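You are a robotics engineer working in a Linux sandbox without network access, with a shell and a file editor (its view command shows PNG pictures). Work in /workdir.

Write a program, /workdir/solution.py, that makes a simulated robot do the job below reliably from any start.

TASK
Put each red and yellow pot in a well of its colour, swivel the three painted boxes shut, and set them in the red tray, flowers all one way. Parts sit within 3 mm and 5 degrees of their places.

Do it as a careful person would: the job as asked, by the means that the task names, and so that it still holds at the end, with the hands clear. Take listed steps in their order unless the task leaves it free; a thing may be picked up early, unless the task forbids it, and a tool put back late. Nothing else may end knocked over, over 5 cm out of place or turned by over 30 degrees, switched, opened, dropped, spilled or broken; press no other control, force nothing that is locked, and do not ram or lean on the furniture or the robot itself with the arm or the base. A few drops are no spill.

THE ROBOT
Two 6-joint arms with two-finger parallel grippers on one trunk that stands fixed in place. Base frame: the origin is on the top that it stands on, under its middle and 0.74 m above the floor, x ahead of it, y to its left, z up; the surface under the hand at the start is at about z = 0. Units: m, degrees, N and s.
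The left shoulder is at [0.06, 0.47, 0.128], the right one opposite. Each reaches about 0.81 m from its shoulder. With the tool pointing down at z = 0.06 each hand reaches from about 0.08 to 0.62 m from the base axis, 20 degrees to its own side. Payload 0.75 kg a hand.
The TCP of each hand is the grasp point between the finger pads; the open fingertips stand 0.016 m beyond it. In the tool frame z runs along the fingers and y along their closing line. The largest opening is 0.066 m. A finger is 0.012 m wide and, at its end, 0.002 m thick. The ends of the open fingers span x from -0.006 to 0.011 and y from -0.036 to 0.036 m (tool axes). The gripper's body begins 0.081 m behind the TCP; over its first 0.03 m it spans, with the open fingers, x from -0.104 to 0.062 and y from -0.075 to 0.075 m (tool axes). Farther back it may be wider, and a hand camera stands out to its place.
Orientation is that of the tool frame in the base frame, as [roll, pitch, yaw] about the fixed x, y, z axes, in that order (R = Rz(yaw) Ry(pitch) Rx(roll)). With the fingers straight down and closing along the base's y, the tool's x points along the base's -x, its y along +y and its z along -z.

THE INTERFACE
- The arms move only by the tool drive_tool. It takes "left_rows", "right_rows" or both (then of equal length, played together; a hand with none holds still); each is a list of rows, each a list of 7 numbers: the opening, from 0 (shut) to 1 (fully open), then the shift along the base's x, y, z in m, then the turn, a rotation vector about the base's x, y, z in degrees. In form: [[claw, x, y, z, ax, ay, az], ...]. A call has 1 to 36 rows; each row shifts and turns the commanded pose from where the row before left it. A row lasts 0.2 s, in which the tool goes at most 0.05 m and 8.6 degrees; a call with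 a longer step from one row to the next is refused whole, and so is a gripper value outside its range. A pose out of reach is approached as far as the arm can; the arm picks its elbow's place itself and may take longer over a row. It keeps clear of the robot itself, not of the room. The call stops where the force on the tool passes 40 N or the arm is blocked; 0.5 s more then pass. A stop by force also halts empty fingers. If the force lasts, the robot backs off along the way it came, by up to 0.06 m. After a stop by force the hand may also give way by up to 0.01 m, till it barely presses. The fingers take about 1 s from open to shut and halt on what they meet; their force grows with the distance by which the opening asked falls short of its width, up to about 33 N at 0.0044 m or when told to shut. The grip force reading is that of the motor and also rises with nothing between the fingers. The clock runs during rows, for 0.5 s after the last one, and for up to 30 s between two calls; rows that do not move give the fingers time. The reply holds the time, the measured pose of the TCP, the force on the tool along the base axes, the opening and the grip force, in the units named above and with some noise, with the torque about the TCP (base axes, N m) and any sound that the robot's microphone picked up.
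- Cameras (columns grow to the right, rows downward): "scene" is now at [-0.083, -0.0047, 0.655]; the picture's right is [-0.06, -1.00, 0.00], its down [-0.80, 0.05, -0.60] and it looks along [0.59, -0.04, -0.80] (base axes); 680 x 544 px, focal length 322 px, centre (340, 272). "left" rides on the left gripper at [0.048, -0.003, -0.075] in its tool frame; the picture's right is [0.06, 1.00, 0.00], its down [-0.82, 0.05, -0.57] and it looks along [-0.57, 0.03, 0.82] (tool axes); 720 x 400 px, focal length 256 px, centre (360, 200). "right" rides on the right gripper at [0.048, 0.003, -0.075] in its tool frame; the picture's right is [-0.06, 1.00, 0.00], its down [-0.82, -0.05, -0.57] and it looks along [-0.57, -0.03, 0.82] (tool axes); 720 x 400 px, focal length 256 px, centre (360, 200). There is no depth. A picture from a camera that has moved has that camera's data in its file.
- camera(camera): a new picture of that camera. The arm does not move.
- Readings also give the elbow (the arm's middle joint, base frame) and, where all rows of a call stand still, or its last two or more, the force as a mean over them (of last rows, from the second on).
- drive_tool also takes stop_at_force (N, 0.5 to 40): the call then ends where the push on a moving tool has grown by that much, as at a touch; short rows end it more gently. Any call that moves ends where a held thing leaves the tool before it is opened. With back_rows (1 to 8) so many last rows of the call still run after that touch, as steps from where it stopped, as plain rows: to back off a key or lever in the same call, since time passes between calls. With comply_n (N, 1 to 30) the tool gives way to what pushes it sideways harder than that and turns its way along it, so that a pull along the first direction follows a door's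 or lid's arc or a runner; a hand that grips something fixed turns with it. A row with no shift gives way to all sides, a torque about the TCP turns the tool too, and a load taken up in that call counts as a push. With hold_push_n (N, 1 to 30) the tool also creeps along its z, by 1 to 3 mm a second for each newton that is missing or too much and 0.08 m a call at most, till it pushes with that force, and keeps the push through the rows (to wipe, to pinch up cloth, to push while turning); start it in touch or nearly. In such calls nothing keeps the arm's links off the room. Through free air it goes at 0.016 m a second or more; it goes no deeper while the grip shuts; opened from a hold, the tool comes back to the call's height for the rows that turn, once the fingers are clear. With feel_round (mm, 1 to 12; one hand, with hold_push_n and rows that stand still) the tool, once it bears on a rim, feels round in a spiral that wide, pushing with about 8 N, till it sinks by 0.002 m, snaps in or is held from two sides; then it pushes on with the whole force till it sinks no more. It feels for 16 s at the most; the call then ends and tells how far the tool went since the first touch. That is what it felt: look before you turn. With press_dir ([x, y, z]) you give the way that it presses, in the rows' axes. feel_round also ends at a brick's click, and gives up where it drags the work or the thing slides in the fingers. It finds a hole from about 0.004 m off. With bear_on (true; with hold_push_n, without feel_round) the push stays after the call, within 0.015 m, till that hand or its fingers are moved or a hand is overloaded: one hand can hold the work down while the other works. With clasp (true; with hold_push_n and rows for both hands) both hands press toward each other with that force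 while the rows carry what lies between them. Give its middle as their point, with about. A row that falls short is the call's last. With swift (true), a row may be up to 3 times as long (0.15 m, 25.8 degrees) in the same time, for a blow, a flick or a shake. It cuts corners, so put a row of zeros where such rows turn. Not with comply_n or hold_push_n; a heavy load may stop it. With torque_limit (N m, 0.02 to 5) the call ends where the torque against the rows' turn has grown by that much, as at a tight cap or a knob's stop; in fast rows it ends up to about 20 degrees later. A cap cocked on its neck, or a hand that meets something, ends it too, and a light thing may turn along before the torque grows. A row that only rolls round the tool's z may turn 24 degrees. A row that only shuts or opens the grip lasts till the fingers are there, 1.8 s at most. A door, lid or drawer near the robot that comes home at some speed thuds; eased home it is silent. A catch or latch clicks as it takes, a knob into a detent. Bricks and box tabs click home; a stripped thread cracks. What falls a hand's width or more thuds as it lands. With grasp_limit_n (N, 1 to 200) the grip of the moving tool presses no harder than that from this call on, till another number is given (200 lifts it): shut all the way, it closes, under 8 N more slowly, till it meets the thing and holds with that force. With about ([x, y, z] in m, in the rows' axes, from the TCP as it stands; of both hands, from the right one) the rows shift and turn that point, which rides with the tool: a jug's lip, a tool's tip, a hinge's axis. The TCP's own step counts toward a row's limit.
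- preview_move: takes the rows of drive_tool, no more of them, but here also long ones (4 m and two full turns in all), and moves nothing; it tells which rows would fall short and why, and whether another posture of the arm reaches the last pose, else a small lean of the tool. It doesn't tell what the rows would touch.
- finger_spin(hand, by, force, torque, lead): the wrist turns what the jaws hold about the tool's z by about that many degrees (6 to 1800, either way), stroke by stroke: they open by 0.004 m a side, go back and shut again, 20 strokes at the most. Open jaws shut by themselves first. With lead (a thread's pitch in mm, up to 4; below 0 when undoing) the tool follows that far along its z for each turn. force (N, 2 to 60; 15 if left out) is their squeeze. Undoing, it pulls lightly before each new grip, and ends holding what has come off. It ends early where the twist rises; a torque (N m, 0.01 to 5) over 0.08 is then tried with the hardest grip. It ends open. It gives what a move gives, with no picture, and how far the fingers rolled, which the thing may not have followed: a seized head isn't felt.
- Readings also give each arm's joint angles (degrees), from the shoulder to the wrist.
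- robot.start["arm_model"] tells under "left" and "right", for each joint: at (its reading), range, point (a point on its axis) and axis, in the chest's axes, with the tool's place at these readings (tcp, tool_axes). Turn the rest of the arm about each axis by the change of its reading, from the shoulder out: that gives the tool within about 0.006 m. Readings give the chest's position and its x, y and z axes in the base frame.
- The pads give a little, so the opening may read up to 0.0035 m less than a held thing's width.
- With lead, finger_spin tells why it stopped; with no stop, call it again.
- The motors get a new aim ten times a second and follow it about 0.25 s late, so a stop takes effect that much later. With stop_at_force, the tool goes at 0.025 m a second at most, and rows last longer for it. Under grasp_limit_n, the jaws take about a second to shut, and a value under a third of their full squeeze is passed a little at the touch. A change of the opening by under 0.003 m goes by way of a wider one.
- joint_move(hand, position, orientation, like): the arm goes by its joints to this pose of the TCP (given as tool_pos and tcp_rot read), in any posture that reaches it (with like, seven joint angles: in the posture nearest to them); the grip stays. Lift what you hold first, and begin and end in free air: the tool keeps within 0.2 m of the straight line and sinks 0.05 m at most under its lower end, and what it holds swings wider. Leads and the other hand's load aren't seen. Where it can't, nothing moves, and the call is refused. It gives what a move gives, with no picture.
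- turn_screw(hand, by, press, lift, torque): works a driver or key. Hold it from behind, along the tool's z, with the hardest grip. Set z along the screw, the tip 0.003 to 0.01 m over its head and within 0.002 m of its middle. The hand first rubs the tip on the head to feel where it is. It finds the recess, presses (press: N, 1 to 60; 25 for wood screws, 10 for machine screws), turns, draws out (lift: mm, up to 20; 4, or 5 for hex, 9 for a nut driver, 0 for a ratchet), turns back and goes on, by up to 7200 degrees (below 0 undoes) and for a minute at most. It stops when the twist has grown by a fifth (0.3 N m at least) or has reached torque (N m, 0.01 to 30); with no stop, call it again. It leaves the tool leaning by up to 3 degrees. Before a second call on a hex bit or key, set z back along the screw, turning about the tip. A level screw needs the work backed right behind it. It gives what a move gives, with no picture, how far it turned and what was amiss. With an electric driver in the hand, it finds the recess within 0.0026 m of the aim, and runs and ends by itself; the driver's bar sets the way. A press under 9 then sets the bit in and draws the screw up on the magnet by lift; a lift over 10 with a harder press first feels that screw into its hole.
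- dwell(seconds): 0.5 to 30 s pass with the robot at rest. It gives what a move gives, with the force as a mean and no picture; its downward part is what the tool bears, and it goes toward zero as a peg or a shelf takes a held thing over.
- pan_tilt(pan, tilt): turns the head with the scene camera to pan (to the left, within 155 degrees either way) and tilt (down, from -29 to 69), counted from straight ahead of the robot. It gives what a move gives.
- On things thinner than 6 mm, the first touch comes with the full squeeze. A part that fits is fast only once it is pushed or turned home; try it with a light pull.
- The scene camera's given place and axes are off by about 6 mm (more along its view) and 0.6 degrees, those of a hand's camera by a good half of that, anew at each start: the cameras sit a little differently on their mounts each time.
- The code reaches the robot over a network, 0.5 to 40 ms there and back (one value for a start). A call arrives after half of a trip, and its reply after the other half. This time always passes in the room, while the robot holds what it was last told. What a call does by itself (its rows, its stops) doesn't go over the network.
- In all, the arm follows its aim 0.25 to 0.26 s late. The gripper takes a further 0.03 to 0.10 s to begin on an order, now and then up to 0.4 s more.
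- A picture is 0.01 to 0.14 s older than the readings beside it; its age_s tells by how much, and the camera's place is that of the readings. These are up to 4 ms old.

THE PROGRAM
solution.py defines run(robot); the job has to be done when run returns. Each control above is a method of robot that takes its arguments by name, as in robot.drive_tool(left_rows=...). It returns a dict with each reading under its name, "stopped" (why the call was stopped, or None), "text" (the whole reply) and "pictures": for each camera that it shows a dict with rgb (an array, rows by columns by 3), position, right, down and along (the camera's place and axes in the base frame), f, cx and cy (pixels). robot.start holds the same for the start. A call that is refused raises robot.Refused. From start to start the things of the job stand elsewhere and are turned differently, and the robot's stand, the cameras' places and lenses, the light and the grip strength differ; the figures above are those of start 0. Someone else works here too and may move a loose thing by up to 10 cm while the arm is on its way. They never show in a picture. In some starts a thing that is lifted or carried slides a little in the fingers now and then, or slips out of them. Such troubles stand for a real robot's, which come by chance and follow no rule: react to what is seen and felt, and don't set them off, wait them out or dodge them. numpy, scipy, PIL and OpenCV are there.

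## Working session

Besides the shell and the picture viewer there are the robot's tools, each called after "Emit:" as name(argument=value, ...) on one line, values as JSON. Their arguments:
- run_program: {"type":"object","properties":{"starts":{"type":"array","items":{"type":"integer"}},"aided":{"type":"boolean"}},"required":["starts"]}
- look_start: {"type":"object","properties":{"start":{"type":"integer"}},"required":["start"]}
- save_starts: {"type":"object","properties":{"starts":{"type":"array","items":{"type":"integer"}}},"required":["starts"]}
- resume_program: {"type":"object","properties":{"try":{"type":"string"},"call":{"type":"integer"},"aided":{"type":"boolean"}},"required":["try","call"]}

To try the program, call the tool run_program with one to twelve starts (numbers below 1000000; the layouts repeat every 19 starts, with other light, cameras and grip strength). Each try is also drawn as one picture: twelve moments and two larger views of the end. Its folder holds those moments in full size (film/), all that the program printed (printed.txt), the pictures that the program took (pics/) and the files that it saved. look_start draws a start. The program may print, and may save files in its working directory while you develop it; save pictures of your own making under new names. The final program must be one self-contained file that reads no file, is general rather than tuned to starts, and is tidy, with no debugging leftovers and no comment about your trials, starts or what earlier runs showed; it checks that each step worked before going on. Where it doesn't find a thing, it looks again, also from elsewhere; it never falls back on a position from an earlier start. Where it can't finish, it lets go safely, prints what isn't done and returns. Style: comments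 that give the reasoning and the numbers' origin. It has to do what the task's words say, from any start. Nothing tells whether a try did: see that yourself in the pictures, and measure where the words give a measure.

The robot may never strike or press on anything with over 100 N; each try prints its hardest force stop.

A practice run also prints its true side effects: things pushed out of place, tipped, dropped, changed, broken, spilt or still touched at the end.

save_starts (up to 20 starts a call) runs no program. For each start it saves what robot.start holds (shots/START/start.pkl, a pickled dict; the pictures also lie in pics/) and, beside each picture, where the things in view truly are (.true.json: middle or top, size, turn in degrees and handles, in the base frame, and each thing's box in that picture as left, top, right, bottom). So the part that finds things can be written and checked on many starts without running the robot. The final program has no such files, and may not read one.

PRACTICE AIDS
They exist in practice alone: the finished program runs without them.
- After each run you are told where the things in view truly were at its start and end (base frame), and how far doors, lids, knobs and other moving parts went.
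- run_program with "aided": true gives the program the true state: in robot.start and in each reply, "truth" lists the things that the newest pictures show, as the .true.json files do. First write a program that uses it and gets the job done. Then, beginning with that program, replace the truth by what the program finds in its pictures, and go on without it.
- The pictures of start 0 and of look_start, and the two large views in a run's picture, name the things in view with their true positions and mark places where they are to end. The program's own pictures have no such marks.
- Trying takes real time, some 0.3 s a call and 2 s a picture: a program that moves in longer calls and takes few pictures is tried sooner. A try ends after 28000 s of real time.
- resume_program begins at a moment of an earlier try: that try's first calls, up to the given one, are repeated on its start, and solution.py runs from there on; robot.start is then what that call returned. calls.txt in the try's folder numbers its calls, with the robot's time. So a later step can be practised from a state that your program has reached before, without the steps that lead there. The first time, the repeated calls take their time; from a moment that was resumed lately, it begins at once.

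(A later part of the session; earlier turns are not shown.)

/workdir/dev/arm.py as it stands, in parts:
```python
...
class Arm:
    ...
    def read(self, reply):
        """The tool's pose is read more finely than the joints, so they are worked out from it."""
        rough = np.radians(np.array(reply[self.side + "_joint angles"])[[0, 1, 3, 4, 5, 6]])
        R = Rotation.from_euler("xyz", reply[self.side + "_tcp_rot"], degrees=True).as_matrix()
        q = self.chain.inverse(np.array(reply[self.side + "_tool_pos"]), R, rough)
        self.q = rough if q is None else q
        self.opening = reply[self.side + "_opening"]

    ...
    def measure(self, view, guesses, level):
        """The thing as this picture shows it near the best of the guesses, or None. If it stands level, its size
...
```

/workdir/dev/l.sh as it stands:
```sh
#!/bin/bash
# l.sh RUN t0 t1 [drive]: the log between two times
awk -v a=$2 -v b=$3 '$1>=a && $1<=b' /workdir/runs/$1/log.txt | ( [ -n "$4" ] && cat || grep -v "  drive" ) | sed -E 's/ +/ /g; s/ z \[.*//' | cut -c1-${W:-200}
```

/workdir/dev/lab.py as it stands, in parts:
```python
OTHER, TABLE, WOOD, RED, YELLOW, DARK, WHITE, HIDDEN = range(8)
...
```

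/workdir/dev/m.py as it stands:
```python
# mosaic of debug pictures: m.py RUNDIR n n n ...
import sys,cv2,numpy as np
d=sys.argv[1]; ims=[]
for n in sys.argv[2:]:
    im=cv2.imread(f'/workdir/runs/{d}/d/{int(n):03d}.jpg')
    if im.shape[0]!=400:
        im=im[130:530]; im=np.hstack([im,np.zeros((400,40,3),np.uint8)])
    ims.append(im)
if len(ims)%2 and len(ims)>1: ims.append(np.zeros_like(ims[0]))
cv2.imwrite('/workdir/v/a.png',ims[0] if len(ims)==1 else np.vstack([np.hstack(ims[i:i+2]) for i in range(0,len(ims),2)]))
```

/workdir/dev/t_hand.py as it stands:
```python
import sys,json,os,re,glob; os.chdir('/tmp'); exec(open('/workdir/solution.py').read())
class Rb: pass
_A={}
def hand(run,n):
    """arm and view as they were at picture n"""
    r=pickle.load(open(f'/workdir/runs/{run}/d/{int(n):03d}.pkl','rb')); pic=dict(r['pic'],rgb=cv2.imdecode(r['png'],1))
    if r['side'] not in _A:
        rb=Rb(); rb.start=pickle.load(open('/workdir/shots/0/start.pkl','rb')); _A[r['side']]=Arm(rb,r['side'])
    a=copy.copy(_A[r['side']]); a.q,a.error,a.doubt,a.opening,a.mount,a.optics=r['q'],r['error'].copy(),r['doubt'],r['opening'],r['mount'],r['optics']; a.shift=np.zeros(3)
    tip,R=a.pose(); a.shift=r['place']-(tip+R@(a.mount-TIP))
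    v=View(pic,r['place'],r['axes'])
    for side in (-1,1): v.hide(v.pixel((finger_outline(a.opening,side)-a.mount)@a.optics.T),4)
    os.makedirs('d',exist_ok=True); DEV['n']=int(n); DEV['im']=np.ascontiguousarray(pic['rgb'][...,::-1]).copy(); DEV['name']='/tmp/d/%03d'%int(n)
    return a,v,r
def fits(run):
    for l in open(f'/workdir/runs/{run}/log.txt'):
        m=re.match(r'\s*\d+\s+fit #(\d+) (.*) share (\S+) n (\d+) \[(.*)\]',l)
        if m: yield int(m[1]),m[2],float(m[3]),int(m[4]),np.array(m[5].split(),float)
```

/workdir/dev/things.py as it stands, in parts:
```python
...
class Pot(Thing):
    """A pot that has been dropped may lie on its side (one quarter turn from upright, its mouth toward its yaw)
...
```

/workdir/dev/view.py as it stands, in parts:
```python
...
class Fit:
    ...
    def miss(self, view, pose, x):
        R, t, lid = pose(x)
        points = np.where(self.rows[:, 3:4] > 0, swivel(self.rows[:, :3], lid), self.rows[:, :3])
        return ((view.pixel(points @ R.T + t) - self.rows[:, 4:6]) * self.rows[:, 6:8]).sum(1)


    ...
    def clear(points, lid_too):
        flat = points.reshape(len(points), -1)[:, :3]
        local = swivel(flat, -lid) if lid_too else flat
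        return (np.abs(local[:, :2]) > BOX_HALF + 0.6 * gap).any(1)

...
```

```bash
cd /workdir/dev; python3 m.py 013_start27 75 76 78 82; grep -h -E "seat check|lowered|RIM" ../runs/013_start{27,28,33}/log.txt | awk '$1>340' | sed -E 's/ +/ /g' | cut -c1-100
```

```text
 376 lowered [ 1.5 -1.3 9.2]
 376 ON RIM 0
 386 lowered [ 1.6 -1.6 11.1]
 386 ON RIM 1
 392 lowered [ 0.9 -1.4 11. ]
 392 ON RIM 2
 398 lowered [ 1.3 -1.6 11. ]
 398 ON RIM 3
 407 lowered [-0. -0.3 9.9]
 407 ON RIM 4
 419 lowered [ 1.4 -1. 0.1]
 448 lowered [0.2 0.1 5.2]
 449 lowered [ 0.5 -0.1 -0.3]
 453 seat check [3. 3.5 3.7 3.2] [-1. -0.5] [0.2 0.7]
 482 lowered [-0.7 0.5 5.1]
 484 lowered [ 0.1 -0.5 -0.2]
 488 seat check [3.3 2.6 2.2 2.9] [ 0.8 -0.3] [ 0.2 -0.1]
 520 lowered [-0.1 0.6 0.8]
 556 lowered [-0.4 0.6 1.2]
 591 lowered [-0.2 -0.5 5.5]
 592 lowered [1.7 0.3 0.3]
 596 seat check [3.6 3.6 3.4 3.4] [0.6 0.2] [-0.7 0.6]
 608 seat check [5.7 4.5 2. 3.2] [0.4 1.1] [0.2 0.1]
 641 lowered [-0.6 0.5 8.7]
 642 lowered [-0.2 0.2 2.2]
 646 seat check [4. 4. 3.9 3.9] [-0.3 0.3] [-0.1 0. ]
 656 seat check [4.6 7.3 4.9 2.1] [-0.1 1.1] [-0.2 -0. ]
 664 seat check [7.6 1.4 0.5 6.7] [1.9 1.2] [0.5 0.1]
 345 lowered [0.1 0.9 0. ]
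 445 lowered [ 0.6 -0.3 5. ]
 446 lowered [ 1.2 -0.7 -0.5]
 450 seat check [2.6 3.2 3.1 2.5] [ 1.2 -0.6] [ 0.3 -0.2]
 475 lowered [ 1.5 -1.6 10.7]
 475 ON RIM 0
 481 lowered [-0.6 0.6 5.1]
 482 lowered [ 0.5 -0.5 -0.7]
 486 seat check [2.9 3.3 2.9 2.5] [-1.1 -0.1] [-0.2 0.2]
 523 lowered [-0.6 0.3 1.8]
 559 lowered [-0.5 0.1 11.2]
 559 ON RIM 0
 568 lowered [ 0.8 -1.2 12.2]
 568 ON RIM 1
 575 lowered [ 1.2 -1.8 12.1]
 575 ON RIM 2
 583 lowered [-0.8 -1.5 7.4]
 585 lowered [-0. -1.1 1.1]
 589 seat check [4.2 4.4 4.5 4.3] [-0.5 -0.3] [-0.2 0.2]
 598 seat check [4.3 4.4 1.7 1.5] [0.1 1.1] [ 0.2 -0.4]
 607 seat check [5.4 2.9 1.9 4.4] [0.8 1.2] [ 0.5 -0.6]
 353 lowered [0.1 0.1 5.1]
 355 lowered [-0.9 0.7 -0.2]
 359 seat check [3.4 3. 3.3 3.6] [1.7 0.1] [179.9 0.7]
 387 lowered [-0.1 0.9 10.2]
 387 ON RIM 0
 397 lowered [-0.7 0.6 6.4]
 398 lowered [0.1 0. 0.3]
 402 seat check [3.4 3.6 3.6 3.4] [ 0.5 -0.2] [-179.1 -0.4]
 430 lowered [ 0.7 -1.5 8.9]
 431 lowered [ 0.8 -0. 3.6]
 431 ON RIM 0
 437 lowered [-0.3 0.2 11.1]
 437 ON RIM 1
 447 lowered [ 1.2 0.2 12.2]
 447 ON RIM 2
 454 lowered [ 1. 2.9 10.6]
 454 ON RIM 3
 460 lowered [0.4 0.3 7.7]
 461 lowered [0.7 1.6 1.4]
 465 seat check [5.2 4.8 4.6 5. ] [-0.5 1.1] [-179.9 -0.1]
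 476 seat check [5.8 3.3 1.7 4.2] [-1.1 -0.7] [-179.8 -0.3]
 487 seat check [5.4 5.2 4.6 4.8] [-0.3 -2. ] [-179.1 -0.5]
```

View /workdir/v/a.png

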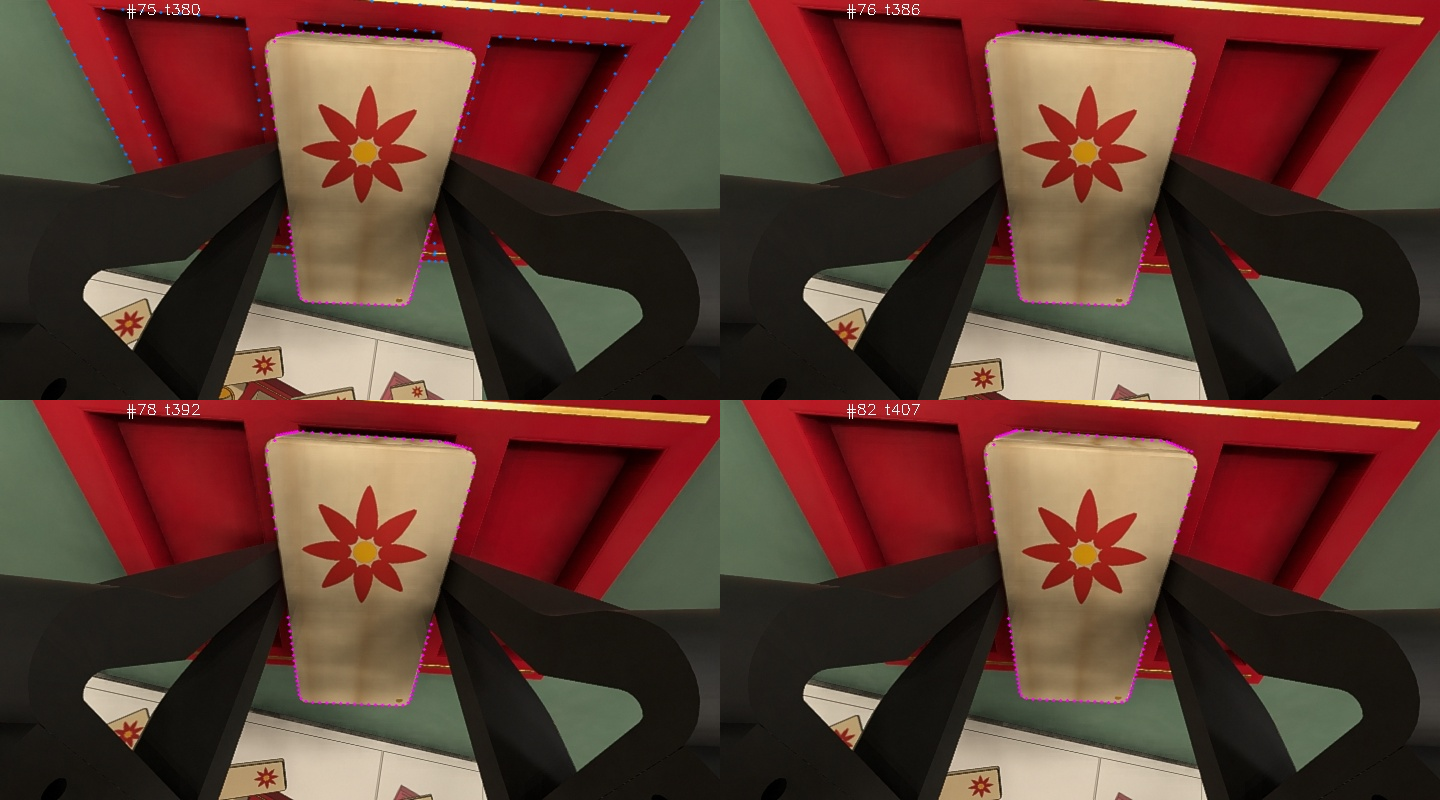

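```bash
cd /workdir/dev; ./l.sh 013_start22 405 470; ./l.sh 013_start22 535 560;  ./l.sh 013_start22 595 609; echo; ./l.sh 013_start27 540 549; ./l.sh 013_start27 610 619
```

```text
 407 SURVEY #75 cpu 62 b(333,78,11,l-0RYST|1.00 0.86) b(321,145,11,l-0RYST|1.00 1.00) b(146,-141,34,l0RYS|1.00 0.91) t(333,78,11|0.94 0.52)
 407 STEP seat right box (146,-141)->(345,11) merit 1.00 grip x-14 z18 yaw 0 lean 0 open 63
 407 travel right [ 134.3 -148.9 74. ] yaw 34 room 0.016
 413 fit #76 box share 0.92 n 105 [ 143.2 -139.6 34.1 -0.2 0.6 0. 0.1 0.4 0.4 0.3]
 413 offset [-2.7 1.5 -0.5] 0.0
 415 fit #77 box share 0.92 n 105 [ 144.1 -140.5 33.7 0.2 -0.2 -0.1 0.2 0.2 0.2 0.2]
 417 fit #78 box share 0.92 n 96 [ 143.5 -139.8 33.9 0.1 -0.2 -0.1 0.2 0.1 0.1 0.2]
 420 gripped box 0.0469 [ 0.3 0.1 -0.4] [-13.6 -0. 13.7]
 420 travel right [332.1 8.8 65.3] yaw 11 room 0.016
 424 fit #79 hold box share 0.91 n 87 [ 0.3 -0.1 1.4 0.2 4.3 0.1 0.1]
 424 fit #79 tray share 0.00 n 0 [357.7 74.2 7.8 0. 0.1 0. 0. 8. 8. 5.7]
 424 TROUBLE the tray is not where it was 
 424 travel right [ 132.2 -147. 40. ] yaw 34 room 0.016
 429 fit #80 hold box share 0.90 n 86 [ 0. -0. 0. 0. 0. -0.1 0.1]
 432 lowered [-0.8 -1.6 0.3]
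 434 travel right [ 260. -469.9 250. ] yaw -0 room 0.016
 439 SURVEY #81 cpu 65 b(379,113,40,l-0RYST|1.00 0.86) b(335,165,40,l-0RYST|1.00 1.00) b(145,-142,33,l0RYS|1.00 0.90) t(379,113,40|0.94 0.50)
 439 STEP seat right box (145,-142)->(423,61) merit 0.70 grip x-14 z18 yaw 0 lean 20 open 63
 439 travel right [ 133.9 -149.4 74.2] yaw 33 room 0.016
 444 fit #82 box share 0.96 n 88 [ 143.1 -140.2 34.7 -0.7 0.3 -0.3 0. 0.7 0.8 1. ]
 444 offset [-1.3 2.9 -0.1] 2.0
 446 fit #83 box share 0.94 n 110 [ 143.9 -141.6 34.6 -0. -0.3 -0.5 0.1 0.2 0.2 0.3]
 449 fit #84 box share 0.94 n 101 [ 143.3 -141.5 35.3 0.2 0. -0.3 0.1 0.1 0.2 0.3]
 452 gripped box 0.0469 [-0.3 0. 1.1] [-7.4 -0. 18.8]
 452 travel right [413.1 52.5 66.9] yaw 40 room 0.016
 458 fit #85 hold box share 0.54 n 52 [-0.3 -0.1 -0.2 0. 0.6 0. 0.1]
 458 fit #85 tray share 0.00 n 0 [409.1 130.2 43.5 0. 1.8 0.2 0.6 8. 8. 5.7]
 458 TROUBLE the tray is not where it was 
 458 travel right [ 132. -149.3 39.8] yaw 36 room 0.016
 463 fit #86 hold box share 0.94 n 90 [ 0.6 -0. 0.8 0.1 3.4 0.1 0.2]
 466 lowered [-1.9 1.5 0.6]
 469 travel right [ 260. -469.9 250. ] yaw -0 room 0.016
 535 lowered [0.9 0. 5.3]
 536 lowered [ 0.8 -0.1 1.5]
 541 fit #98 tray share 0.92 n 34 [424.6 151.8 62.5 0. 0. 0. 0. 0.5 0.9 0.2]
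 541 fit #98 box share 0.88 n 67 [483.9 121.6 62.8 0.4 -0.6 1.7 2.9 2.5 0.8 2.8]
 541 seat check [3. 3.3 6.1 5.8] [ 0.4 -2. ] [0.3 0.4]
 541 travel left [260. 470.1 250. ] yaw -0 room 0.016
 546 SURVEY #99 cpu 76 b(424,152,62,l-0RYST|1.00 0.86) b(364,183,62,l-0RYST|1.00 1.00) b(485,120,62,l1RYST|1.00 0.90) t(424,152,62|0.83 0.32)
 546 STEP look_over [424.4 151.6] left 
 546 travel left [424.4 151.6 89. ] yaw -28 room 0.016
 550 fit #100 tray share 0.70 n 46 [424.2 152.3 62.7 0. 0.1 -0. -0.1 0.5 0.6 0.1]
 550 offset [-0.3 0.7 -0.1] 0.0
 550 fit #100 box share 0.73 n 52 [426.5 149.8 63. -0.5 -0.4 -2.7 -1.9 1.6 2.1 0.3]
 550 seat check [6.7 4. 1.7 4.3] [1.4 1.3] [ 0.4 -0.5]
 550 travel left [260. 470.1 250. ] yaw -0 room 0.016
 554 SURVEY #101 cpu 77 b(424,152,62,l-0RYST|1.00 0.86) b(364,183,62,l-0RYST|1.00 1.00) b(485,120,62,l1RYST|1.00 0.90) t(424,152,62|0.82 0.32)
 554 STEP look_over [364.2 183.1] left 
 554 travel left [364.2 183.1 89. ] yaw -28 room 0.016
 558 fit #102 tray share 0.60 n 73 [424.8 152. 62.7 0. 0.2 -0.1 -0.1 0.4 0.6 0.1]
 558 offset [ 0.2 0.6 -0.3] 0.0
 558 fit #102 box share 0.71 n 52 [364.2 175.6 63.3 0.2 -2.1 -5.8 -0.8 1.8 1.9 0.3]
 558 seat check [10.8 2.4 -0.2 8.1] [0.3 1.3] [0.7 0.2]
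 558 TROUBLE a box is not seen to lie shut and flat in its pocket 
 558 travel left [260. 470.1 250. ] yaw -0 room 0.016
 598 fit #111 tray share 0.80 n 66 [423.3 152.1 62.6 0. 0. -0. -0.1 0.4 0.5 0.1]
 598 offset [-1.1 0.7 -0. ] 0.0
 598 fit #111 box share 0.70 n 52 [426.4 151.2 62.9 -0.4 -1. -1.6 -2. 1.4 1.9 0.3]
 598 seat check [6.3 5.5 3.4 4.3] [1.3 1.1] [ 0.2 -0.4]
 598 travel left [260. 470.1 250. ] yaw -0 room 0.016
 603 SURVEY #112 cpu 81 b(424,151,62,l-0RYST|1.00 0.86) b(485,120,62,l1RYST|1.00 0.90) b(364,183,62,l1RYST|1.00 1.00) t(424,151,62|0.83 0.33)
 603 STEP look_over [484.7 119.9] left 
 603 travel left [471.4 126.8 89. ] yaw -28 room 0.016
 608 fit #113 tray share 0.79 n 34 [424.6 150.7 62.8 0. -0.1 0. -0. 1.2 0.8 0.3]
 608 offset [ 0.2 -0.8 0.1] 0.0
 608 fit #113 box share 0.69 n 72 [486. 132.5 60.1 -2.9 1.8 8.2 -1. 1.5 1.3 0.3]
 608 seat check [-5.2 7.9 10.5 -2.6] [0.1 0.7] [-2.4 -2.9]
 608 TROUBLE a box is not seen to lie shut and flat in its pocket 
 608 travel left [260. 470.1 250. ] yaw -0 room 0.016

 540 fit #107 box share 0.89 n 94 [243.2 0.5 49.1 -0. -0. -0.2 0.3 0.1 0.1 0.1]
 541 gripped box 0.0467 [0. 0.6 0.2] [-14. -0. 14.2]
 541 travel left [354.9 200.1 65.9] yaw 18 room 0.016
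 546 fit #108 hold box share 0.75 n 71 [-0. -0. 0.2 0. 2.3 -0.5 0.1]
 546 fit #108 tray share 0.94 n 34 [389.2 140.5 18.3 0. 0.3 -0. 0. 0.3 0.4 0.1]
 546 offset [ 0.1 0.8 -0.3] 0.0
 548 fit #109 hold box share 0.87 n 83 [ 0.1 0.1 0.2 0.1 -0.3 0.1 0.1]
 548 fit #109 tray share 0.00 n 0 [389.2 140.1 18.3 0. 0. 0. 0. 8. 8. 5.7]
 548 TROUBLE the tray is not where it was 
 548 travel left [234.1 -10.1 39.6] yaw 49 room 0.016
 612 SURVEY #120 cpu 81 b(390,139,18,l1RYST|1.00 0.93) b(410,74,18,l-0RYST|1.00 0.98) b(369,204,18,l0RYST|1.00 0.78) t(390,139,18|0.91 0.43)
 612 STEP look_over [410.3 74.3] left 
 612 travel left [410.3 74.3 89. ] yaw -72 room 0.016
 618 fit #121 tray share 0.76 n 37 [380.8 164.1 18.1 0. -0.2 -0. 0. 2.6 7.6 0.3]
 618 offset [-8.9 25. 0.2] 1.0
 618 fit #121 box share 0.19 n 11 [401.3 97. 19.6 0.3 -3.8 -0.7 0.3 4.7 2.5 2.9]
 618 TROUBLE the box is not where it was 
 618 travel left [260. 469.8 250. ] yaw -0 room 0.016
```

```bash
cd /workdir/dev; python3 m.py 013_start22 85 102 113 100; cp ../v/a.png ../v/b.png;  python3 m.py 013_start27 108 109 121 120
```

```text
(no output)
```

View /workdir/v/b.png

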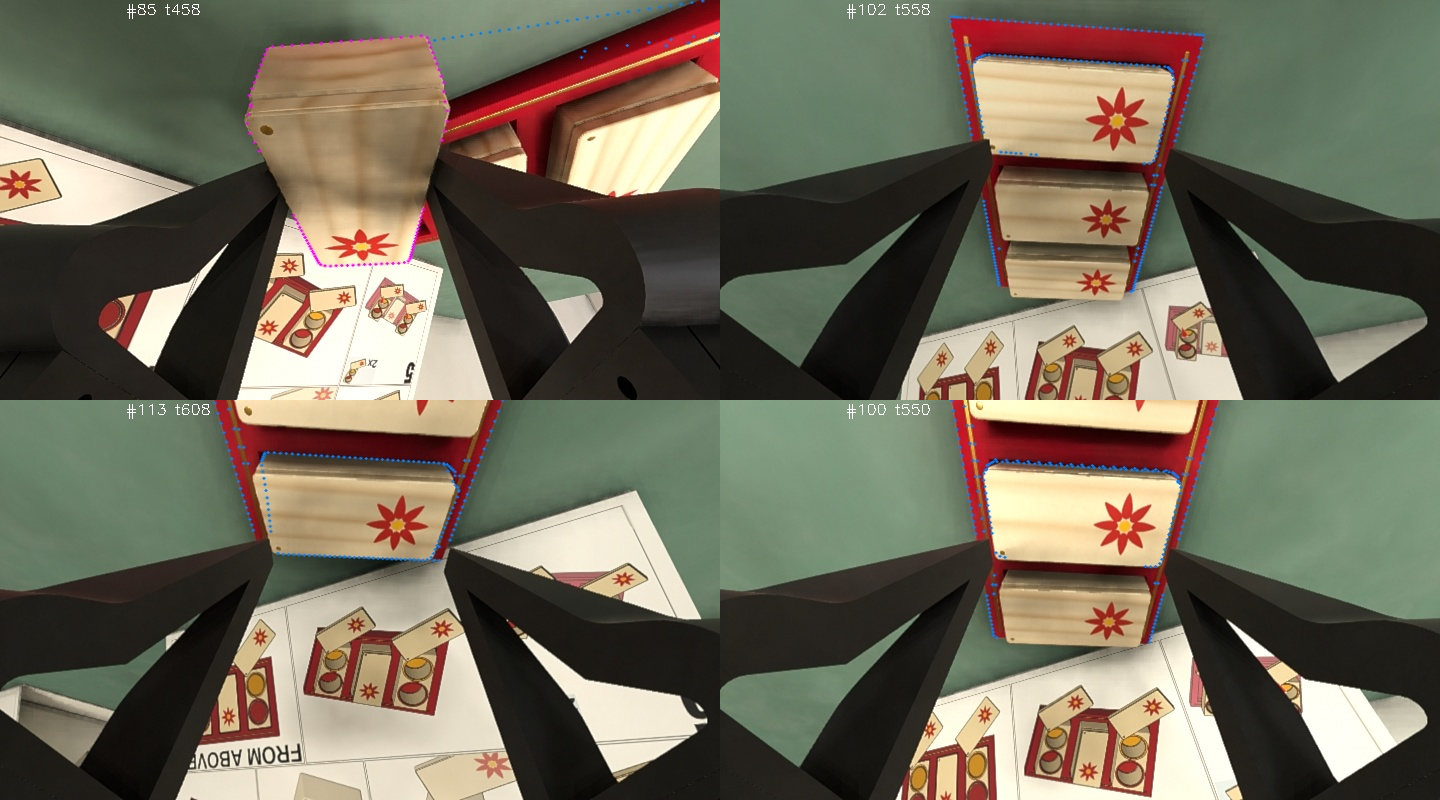

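View /workdir/v/a.png

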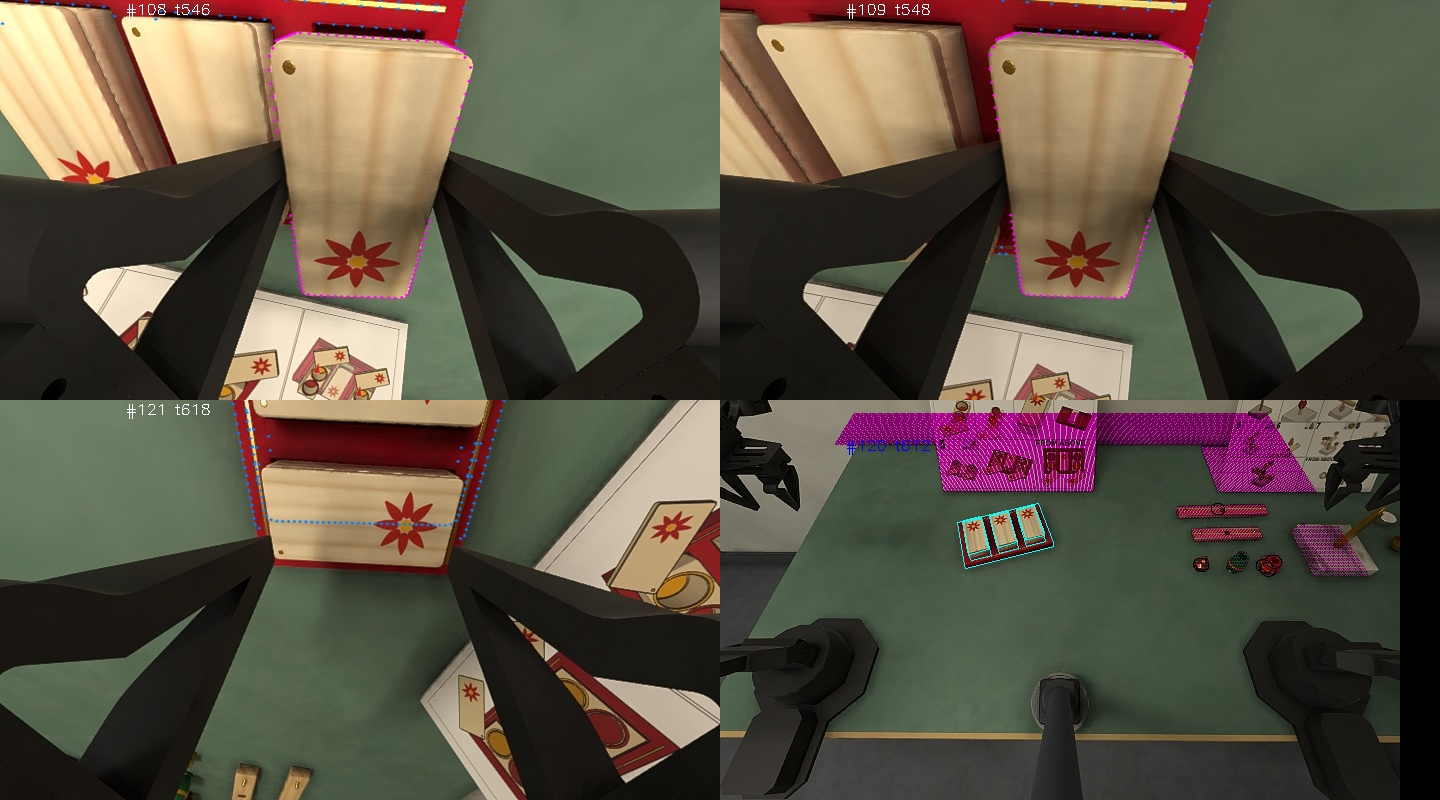

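```bash
cd /workdir/dev; W=250 ./l.sh 013_start36 180 290 | grep -v travel; ./l.sh 013_start36 425 465 d | grep -v SURVEY | cut -c1-400; grep STOP ../runs/013_start36/log.txt | cut -c1-500
```

```text
 187 fit #36 red pot-Q share 1.00 n 54 [411.9 -85. 296.9 0. 3.1 -0.3 0.5 0.8 0.6 1.6]
 187 offset [-0.9 -0.3 -3.1] -63.0
 187 TROUBLE the red pot does not stand as expected 
 194 SURVEY #37 cpu 33 b(256,-52,103,l131RY|0.98 0.77) b(224,435,128,l130Y|0.96 0.69) b(451,399,64,l128Y|0.88 0.65) r(85,-48|1.00 1.00) r(413,-84|0.00 0.00) t(388,171,14|0.95 0.78)
 194 STEP turn_up right red pot (413,-84)->(372,-224) merit 0.99 grip x0 z16 yaw 180 lean 50 open 52
 201 fit #38 red pot share 0.79 n 55 [413.1 -85.1 -0. 0. 0.5 0.1 -0.2 0.7 0.6 5.7]
 201 offset [-0.4 -0.9 -0.6] 63.0
 201 TROUBLE the red pot does not stand as expected 
 207 SURVEY #39 cpu 36 b(256,-52,103,l131RY|0.98 0.77) b(224,435,128,l130Y|0.96 0.68) b(452,400,64,l129Y|0.88 0.66) r(85,-48|1.00 1.00) r(413,-84|0.94 0.95) t(388,171,14|0.96 0.78)
 207 STEP fill left red pot (85,-48)->(462,420) merit 1.53 grip x0 z8 yaw 300 lean 0 open 48
 217 fit #40 red pot share 0.83 n 58 [ 85. -53.4 -12.6 0. -0.6 0.1 0. 0.4 0.5 2.6]
 217 offset [-0.1 -5.2 0.6] -12.0
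 219 fit #41 red pot share 0.33 n 23 [ 85. -49.7 -12.8 0. -1.2 0.1 0.1 0.2 0.4 3.1]
 219 TROUBLE the red pot is not where it was 
 228 SURVEY #42 cpu 42 b(256,-52,103,l131RY|0.98 0.76) b(224,435,128,l130Y|0.96 0.68) b(452,400,64,l129Y|0.87 0.66) r(85,-48|1.00 1.00) r(413,-85|0.94 0.97) t(388,171,14|0.95 0.78)
 228 STEP fill left red pot (413,-85)->(462,421) merit 1.46 grip x0 z8 yaw 330 lean 34 open 48
 236 fit #43 red pot-Q share 1.00 n 54 [412.8 -82.4 328.2 0. 2.8 -0.1 -0. 0.7 0.8 1.7]
 236 offset [-0.5 2.2 -2.8] -32.0
 236 TROUBLE the red pot does not stand as expected 
 242 SURVEY #44 cpu 45 b(256,-52,103,l131RY|0.98 0.77) b(224,435,128,l130Y|0.96 0.69) b(452,401,64,l129Y|0.88 0.62) r(85,-48|1.00 1.00) r(413,-85|0.00 0.00) t(388,171,14|0.95 0.77)
 242 STEP turn_up right red pot (413,-85)->(372,-224) merit 0.73 grip x0 z16 yaw 180 lean 25 open 52
 251 fit #45 red pot share 0.64 n 45 [412.6 -85.1 0.7 0. 0.7 0.1 -0. 0.7 0.7 5.4]
 251 offset [-0.6 -0.7 -0.7] 33.0
 251 TROUBLE the red pot does not stand as expected 
 258 SURVEY #46 cpu 48 b(256,-52,103,l131RY|0.98 0.76) b(224,435,128,l130Y|0.96 0.68) b(451,399,64,l128Y|0.88 0.63) r(85,-48|1.00 1.00) r(413,-84|0.94 0.95) t(388,171,14|0.95 0.79)
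 258 STEP fill left red pot (85,-48)->(461,420) merit 1.43 grip x0 z8 yaw 0 lean 0 open 48
 268 fit #47 red pot share 0.71 n 50 [ 86.7 -49. -13. 0. -0.7 0. 0.1 0.5 0.4 2.6]
 268 offset [ 1.7 -0.7 0.7] -13.0
 270 fit #48 red pot share 0.31 n 22 [ 85.6 -48.5 -11.5 0. -0.8 0. 0.1 0.4 0.2 2.7]
 270 TROUBLE the red pot is not where it was 
 278 SURVEY #49 cpu 55 b(256,-52,103,l131RY|0.98 0.77) b(224,435,128,l130Y|0.96 0.68) b(452,399,65,l128Y|0.88 0.65) r(85,-48|1.00 1.00) r(413,-84|0.92 0.95) t(388,171,14|0.95 0.77)
 278 STEP fill left red pot (413,-84)->(461,420) merit 1.40 grip x0 z8 yaw 270 lean 34 open 48
 288 fit #50 red pot share 0.93 n 69 [412.1 -85.6 -5.3 0. -1.9 0.2 -0.6 0.6 0.5 5.2]
 288 offset [-1.8 -1.3 1.9] -5.0
 290 fit #51 red pot share 0.92 n 72 [412.7 -84.8 -0.9 0. -1.1 0.2 -0.2 0.2 0.3 4.9]
 425 drive 31 [ 0.6 1.7 -3.3] [ 0.2 -0.5 0. 0. 0.3 -0.2] sag [-0.4 -0.6 0.2 0.1 -1. -0.1]
 425 travel left [444.1 400.6 85. ] yaw -10 room 0.016
 426 drive 2 [ 0.5 0.2 -3. ] [ 0.1 -0.3 -0.2 -0.1 0.5 0.3] sag [-0.4 -0.6 0.2 0.1 -1. -0.1]
 426 fit #70 box share 1.00 n 102 [466.9 398.9 42.6 0.1 -0.2 -0.1 0.2 0.4 0.4 0.2]
 426 travel left [260.1 470.1 250. ] yaw -0 room 0.016
 430 drive 10 [ 2.1 -0. -0.2] [-0. 0.1 -0.1 0. 0.7 -0.5] sag [-0.4 -0.7 0.1 0. -0.8 -0. ]
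 430 STEP carry_aside left box (224,435)->(276,448) merit 1.79 grip x-0 z18 yaw 180 lean 0 open 63
 430 travel left [223.8 434.6 74. ] yaw -52 room 0.016
 436 drive 10 [-2.2 -0.6 0.8] [-0.1 0.3 -0. -0.1 -0.6 0.3] sag [-0.4 -0.6 0. 0. -0.2 -0.4]
 436 fit #72 box share 0.99 n 319 [224.5 434.3 127.7 130.3 -0.4 0.2 -0.1 0.2 0.1 0.1]
 436 offset [ 0.5 -0.5 0.3] -1.0
 438 drive 3 [ 0.5 -0.3 1.6] [-0. 0.2 0.2 -0. -0.3 -0.2] sag [-0.5 -0.4 -0. -0.1 -0.7 -0.2]
 438 fit #73 box share 0.98 n 316 [224.1 434.6 127.6 130.3 0.1 0.3 -0.1 0.1 0.1 0.1]
 439 STOP left t: 439.1 | left_tool_pos: [0.2291, 0.4447, 0.0369] | left_tcp_rot: [-179.9, 0.7, 129.2] | left_wrist_force: [-0.5, -0.2, 1.1] | left_moment: [-0.01, 0.05, 0.03] | left_opening: 0.0629 |
 439 TROUBLE the left arm was stopped: out of reach 
 439 travel left [260.1 470.1 250. ] yaw -0 room 0.016
 443 drive 14 [-2.2 -0.1 -5.6] [ 0.8 -0.1 -1. -0.8 0.2 0.8] sag [-0.5 -0.3 0.1 -0.1 -0.8 -0.3]
 443 STEP carry_aside left box (224,434)->(276,448) merit 1.39 grip x-0 z18 yaw 180 lean 0 open 63
 443 travel left [223.9 434.5 74. ] yaw -52 room 0.016
 449 drive 9 [0.6 0.2 0.4] [-0.6 -0. 0.1 0.6 -0. -0.6] sag [ 0.2 -0.4 -0.8 -0.7 -0.6 0.4]
 449 fit #75 box share 0.98 n 318 [224.1 434.8 127.6 130.2 -0.2 0. -0.1 0.2 0.1 0.1]
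 449 offset [0.1 0.2 0.2] -1.0
 450 drive 3 [ 0.4 -0.3 -0.3] [-0.2 -0.4 0.2 0.2 -0.1 -0.5] sag [-0.3 -0.4 -0.7 -0.2 -0.7 -0.1]
 450 fit #76 box share 0.98 n 316 [224.1 434.5 127.6 130.4 -0.1 0.2 -0.1 0.1 0.1 0.1]
 452 STOP left t: 451.8 | left_tool_pos: [0.2297, 0.4447, 0.0335] | left_tcp_rot: [-179.8, 0.5, 129.2] | left_wrist_force: [0.6, 0.5, 1.6] | left_moment: [0.0, 0.03, -0.01] | left_opening: 0.0632 | le
 452 TROUBLE the left arm was stopped: out of reach 
 452 travel left [260.1 470.1 250. ] yaw -0 room 0.016
 456 drive 14 [-5.3 0.6 -5.7] [ 1.3 0.9 -1.7 -1. 0.5 1.5] sag [-0.4 -0.5 -0.6 -0.2 -0.7 -0.3]
 456 STEP carry_aside left box (224,435)->(276,448) merit 1.37 grip x-14 z18 yaw 0 lean 32 open 63
 456 travel left [231.3 425.1 74.5] yaw 128 room 0.016
 464 drive 23 [ 3.8 -4. -3.3] [-2.1 0.6 -0.8 1.2 2.2 -2.2] sag [ 0.7 0.2 -2. -1. -0.3 0.9]
 464 fit #78 box share 0.98 n 222 [223.5 434.8 127.8 129.7 0.3 0. 0. 0.2 0.2 0.1]
 464 offset [-0.2 0.3 -0.2] -0.0
  439 STOP left t: 439.1 | left_tool_pos: [0.2291, 0.4447, 0.0369] | left_tcp_rot: [-179.9, 0.7, 129.2] | left_wrist_force: [-0.5, -0.2, 1.1] | left_moment: [-0.01, 0.05, 0.03] | left_opening: 0.0629 | left_finger_force: 0.0 | left_joint angles: [7.8, -22.9, 0.0, 152.4, 0.7, 50.0, -43.5] | left_elbow: [-0.0014, 0.4779, 0.4257] | left hand out of reach, approached as far as the arm can: row 3 (row 3: the arm would meet the robot's  0.0629
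  452 STOP left t: 451.8 | left_tool_pos: [0.2297, 0.4447, 0.0335] | left_tcp_rot: [-179.8, 0.5, 129.2] | left_wrist_force: [0.6, 0.5, 1.6] | left_moment: [0.0, 0.03, -0.01] | left_opening: 0.0632 | left_finger_force: 0.1 | left_joint angles: [7.9, -22.0, 0.0, 152.6, 0.6, 49.2, -43.4] | left_elbow: [0.004, 0.4792, 0.4302] | left hand out of reach, approached as far as the arm can: row 3 (row 3: the arm would meet the robot's body; 0.0632
```

```bash
cd /workdir/dev; python3 m.py 013_start36 36 38 40 41 76 45
```

```text
(no output)
```

View /workdir/v/a.png

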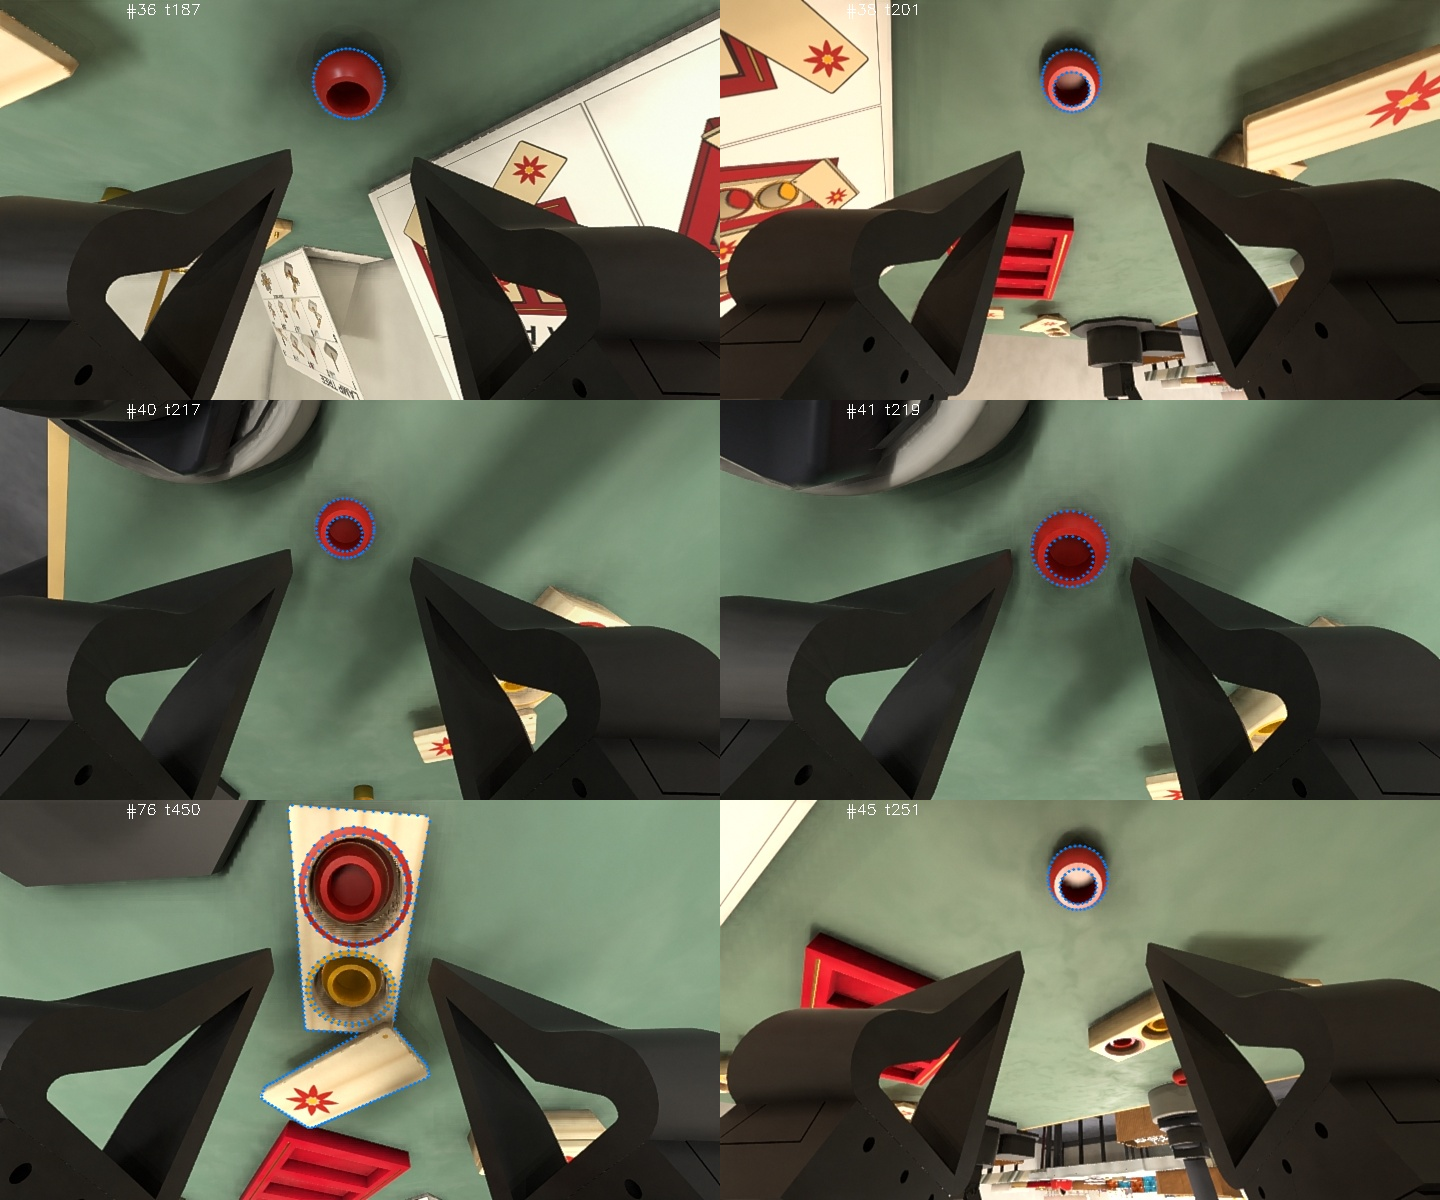

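```bash
cd /workdir/dev; cat > /tmp/t5.py <<'E'
exec(open('/workdir/dev/t_hand.py').read())
PAL=np.array([[128,128,128],[0,160,0],[100,180,230],[0,0,255],[0,255,255],[30,30,30],[255,255,255],[255,0,0]],np.uint8)
ims=[]
for run,n,(x,y) in [('013_start36',41,(290,90)),('013_start36',36,(290,25)),('013_start36',45,(298,20))]:
    a,v,r=hand(run,n)
    im=np.ascontiguousarray(v.rgb[y:y+120,x:x+120,::-1]).astype(np.uint8); lab=PAL[v.label[y:y+120,x:x+120]]
    ims.append(np.vstack([cv2.resize(i,(420,420),interpolation=cv2.INTER_NEAREST) for i in (im,lab)]))
    if n==41: print(v.rgb[148,305:320].astype(int).T, v.label[148,305:320])
cv2.imwrite('/workdir/v/a.png',np.hstack(ims))
E
python3 /tmp/t5.py
```

```text
[[ 85  86  87  89 101 101 103 111 116 123 128 132 134 146 180]
 [102 102 103 102 102  78  53  44  37  36  35  34  29  27  43]
 [ 83  83  83  82  83  62  41  33  28  28  28  27  22  20  36]] [1 1 1 1 2 2 3 3 3 3 3 3 3 3 3]
```

View /workdir/v/a.png

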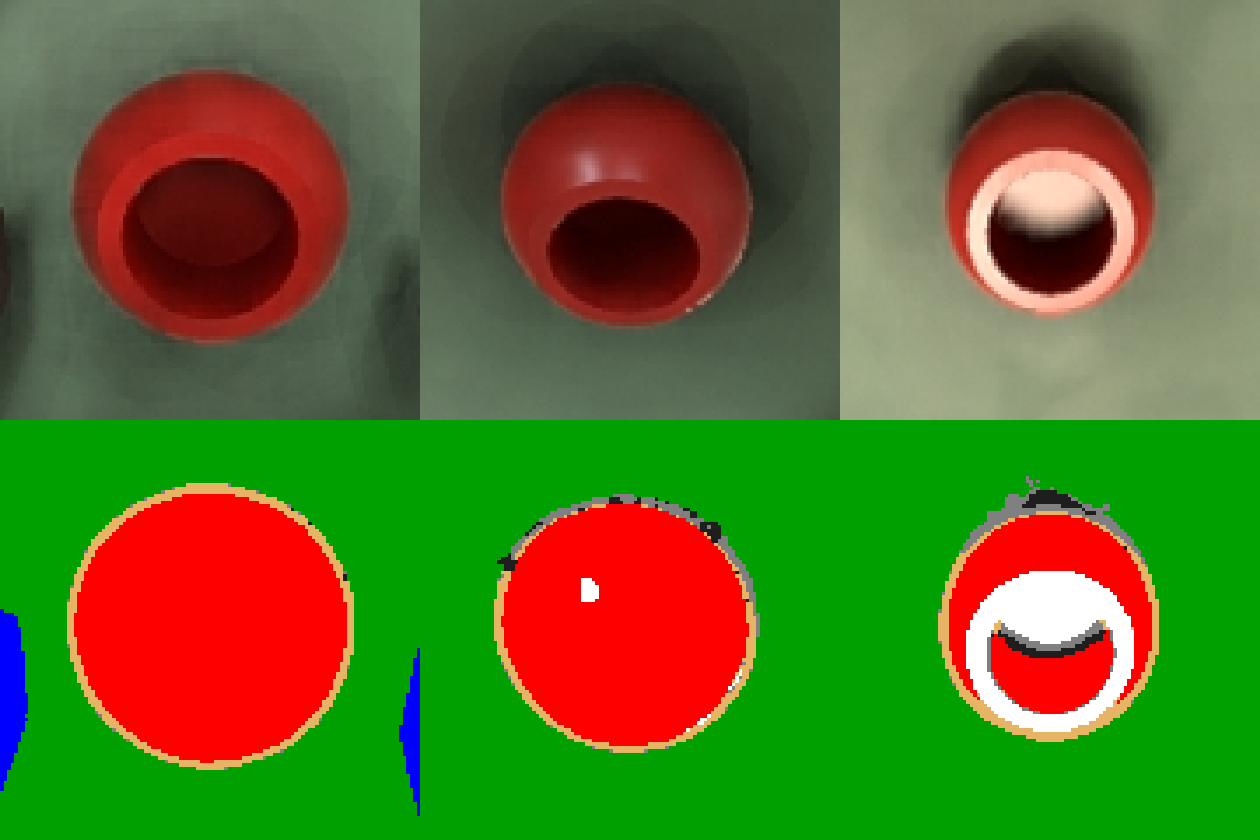

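```bash
cd /workdir/dev; cat > /tmp/t6.py <<'E'
exec(open('/workdir/dev/t_hand.py').read())
oldF=Fit; last=[]
class Fit(oldF):
    def __init__(s,view,edges,pose,guess,spread,reaches):
        super().__init__(view,edges,pose,guess,spread,reaches); s.res=s.miss(view,pose,s.x) if s.found else None; last.append(s)
for run,n,at in [('013_start36',41,(85,-50)),('013_start36',40,(85,-53)),('013_start36',48,(85.6,-48.5)),('013_start36',36,(412,-85))]:
  for level in (True,False):
    a,v,r=hand(run,n); last.clear()
    a.measure(v,[Pot(np.r_[at,0]/1000,RED)],level); f=last[0]
    print(n,level,v.f,'%.2f'%f.share,f.sought,f.x*[1000,1000,57,57,1000,57,57]); 
    if level: print(f.res)
E
python3 /tmp/t6.py
```

```text
41 True 255.5 0.11 70 [ 85.2 -50.   14.8   0.   -1.    0.    0. ]
[-1.9 -1.5 -1.6 -1.8 -1.5 -0.9 -0.7 -0.2 -1.4 -1.1 -1.1 -1.2 -1.1 -0.9 -0.6 -1.2 -1.3 -1.  -1.4 -1.3 -1.1 -1.1 -1.4 -1.9 -1.7 -1.5 -1.8 -1.4 -1.5 -1.3 -1.2 -1.1 -1.  -1.1 -1.  -1.  -1.  -1.1 -1.1
 -1.4 -1.5 -1.7 -1.6 -2.  -1.9 -1.6 -2.  -1.7 -1.6 -1.7 -1.6 -1.3 -1.3 -1.3 -1.  -1.4 -1.1 -1.7 -1.5 -1.2 -1.4 -2.1 -1.9 -1.8 -1.6 -1.8 -1.9 -1.8]
41 False 255.5 0.96 70 [ 84.4 -48.2   0.2   0.   -4.8   1.9  -0.1]
40 True 255.5 0.81 70 [ 85.  -53.4 -12.5   0.   -0.6   0.1   0. ]
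[-0.9 -0.9 -0.8 -0.9 -0.7 -0.8 -0.7 -0.4 -0.4 -0.4 -0.5 -0.6 -0.7 -0.8 -0.6 -0.7 -0.9 -0.9 -0.7 -0.5 -0.9 -1.  -0.7 -0.6 -0.9 -0.9 -0.9 -0.8 -0.9 -0.7 -0.6 -0.6 -0.6 -0.6 -0.5 -0.8 -0.6 -0.8 -0.9
 -0.9 -1.  -1.  -0.9 -1.3 -1.  -0.9 -1.1 -1.1 -1.3 -1.4 -1.4 -1.4 -1.  -1.1 -1.3 -1.4 -1.1 -0.7 -0.9 -0.7 -0.6 -0.7 -0.9 -0.7 -0.8 -0.7 -0.6 -0.7 -1.  -1. ]
40 False 255.5 1.00 70 [ 84.5 -50.6   0.5   0.   -4.4   1.9   0. ]
48 True 255.5 0.16 70 [ 85.9 -48.5 -12.2   0.   -0.7  -0.    0.1]
[-1.9 -0.9 -1.2 -1.1 -0.9  0.7 -1.9 -1.7 -1.6 -1.8 -1.5 -1.4 -1.4 -1.5 -1.4 -1.3 -0.2 -0.3 -0.6 -0.7 -0.6 -1.  -1.4 -1.4 -1.1 -1.4 -1.3 -1.4 -1.2 -1.4 -1.1 -1.1 -1.3 -1.7 -0.5 -1.3 -1.4 -1.6 -1.2
 -1.8 -1.9 -1.9 -1.7 -1.7 -1.8 -1.7 -1.7 -1.6 -1.5 -1.5 -1.4 -1.5 -1.3 -1.3 -0.6 -0.4 -1.6 -1.7 -1.7 -1.9 -1.9 -1.9 -1.9]
48 False 255.5 0.99 70 [ 83.8 -48.2   0.4   0.   -5.6   2.5   1.2]
36 True 255.5 0.88 74 [413.6 -86.7   6.6   0.   -3.1   0.4  -0.2]
[-0.7 -1.2 -1.1 -0.6 -0.5  0.3 -0.   0.1  0.3 -0.  -0.1 -0.   0.2  0.1  0.2 -0.  -0.   0.1  0.1 -0.8 -0.4 -0.5 -1.1 -1.2 -0.8 -0.9  0.1 -0.8 -0.8 -0.5 -0.7  0.1 -0.5  1.   0.8  1.2  0.9  0.9  1.2
  0.9  1.1  0.5 -0.  -0.3 -0.6 -0.2 -0.4 -0.7 -1.1 -0.9 -0.4 -0.7 -0.5 -0.5 -0.7 -0.7 -0.6 -0.9 -0.9 -0.7 -0.7 -0.4 -0.6 -0.8 -0.6 -0.6 -0.7 -0.5 -0.5 -0.  -0.1 -0.5 -0.7 -0.5]
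36 False 255.5 0.89 74 [412.4 -85.6  -0.4   0.   -4.    0.8   1. ]
```

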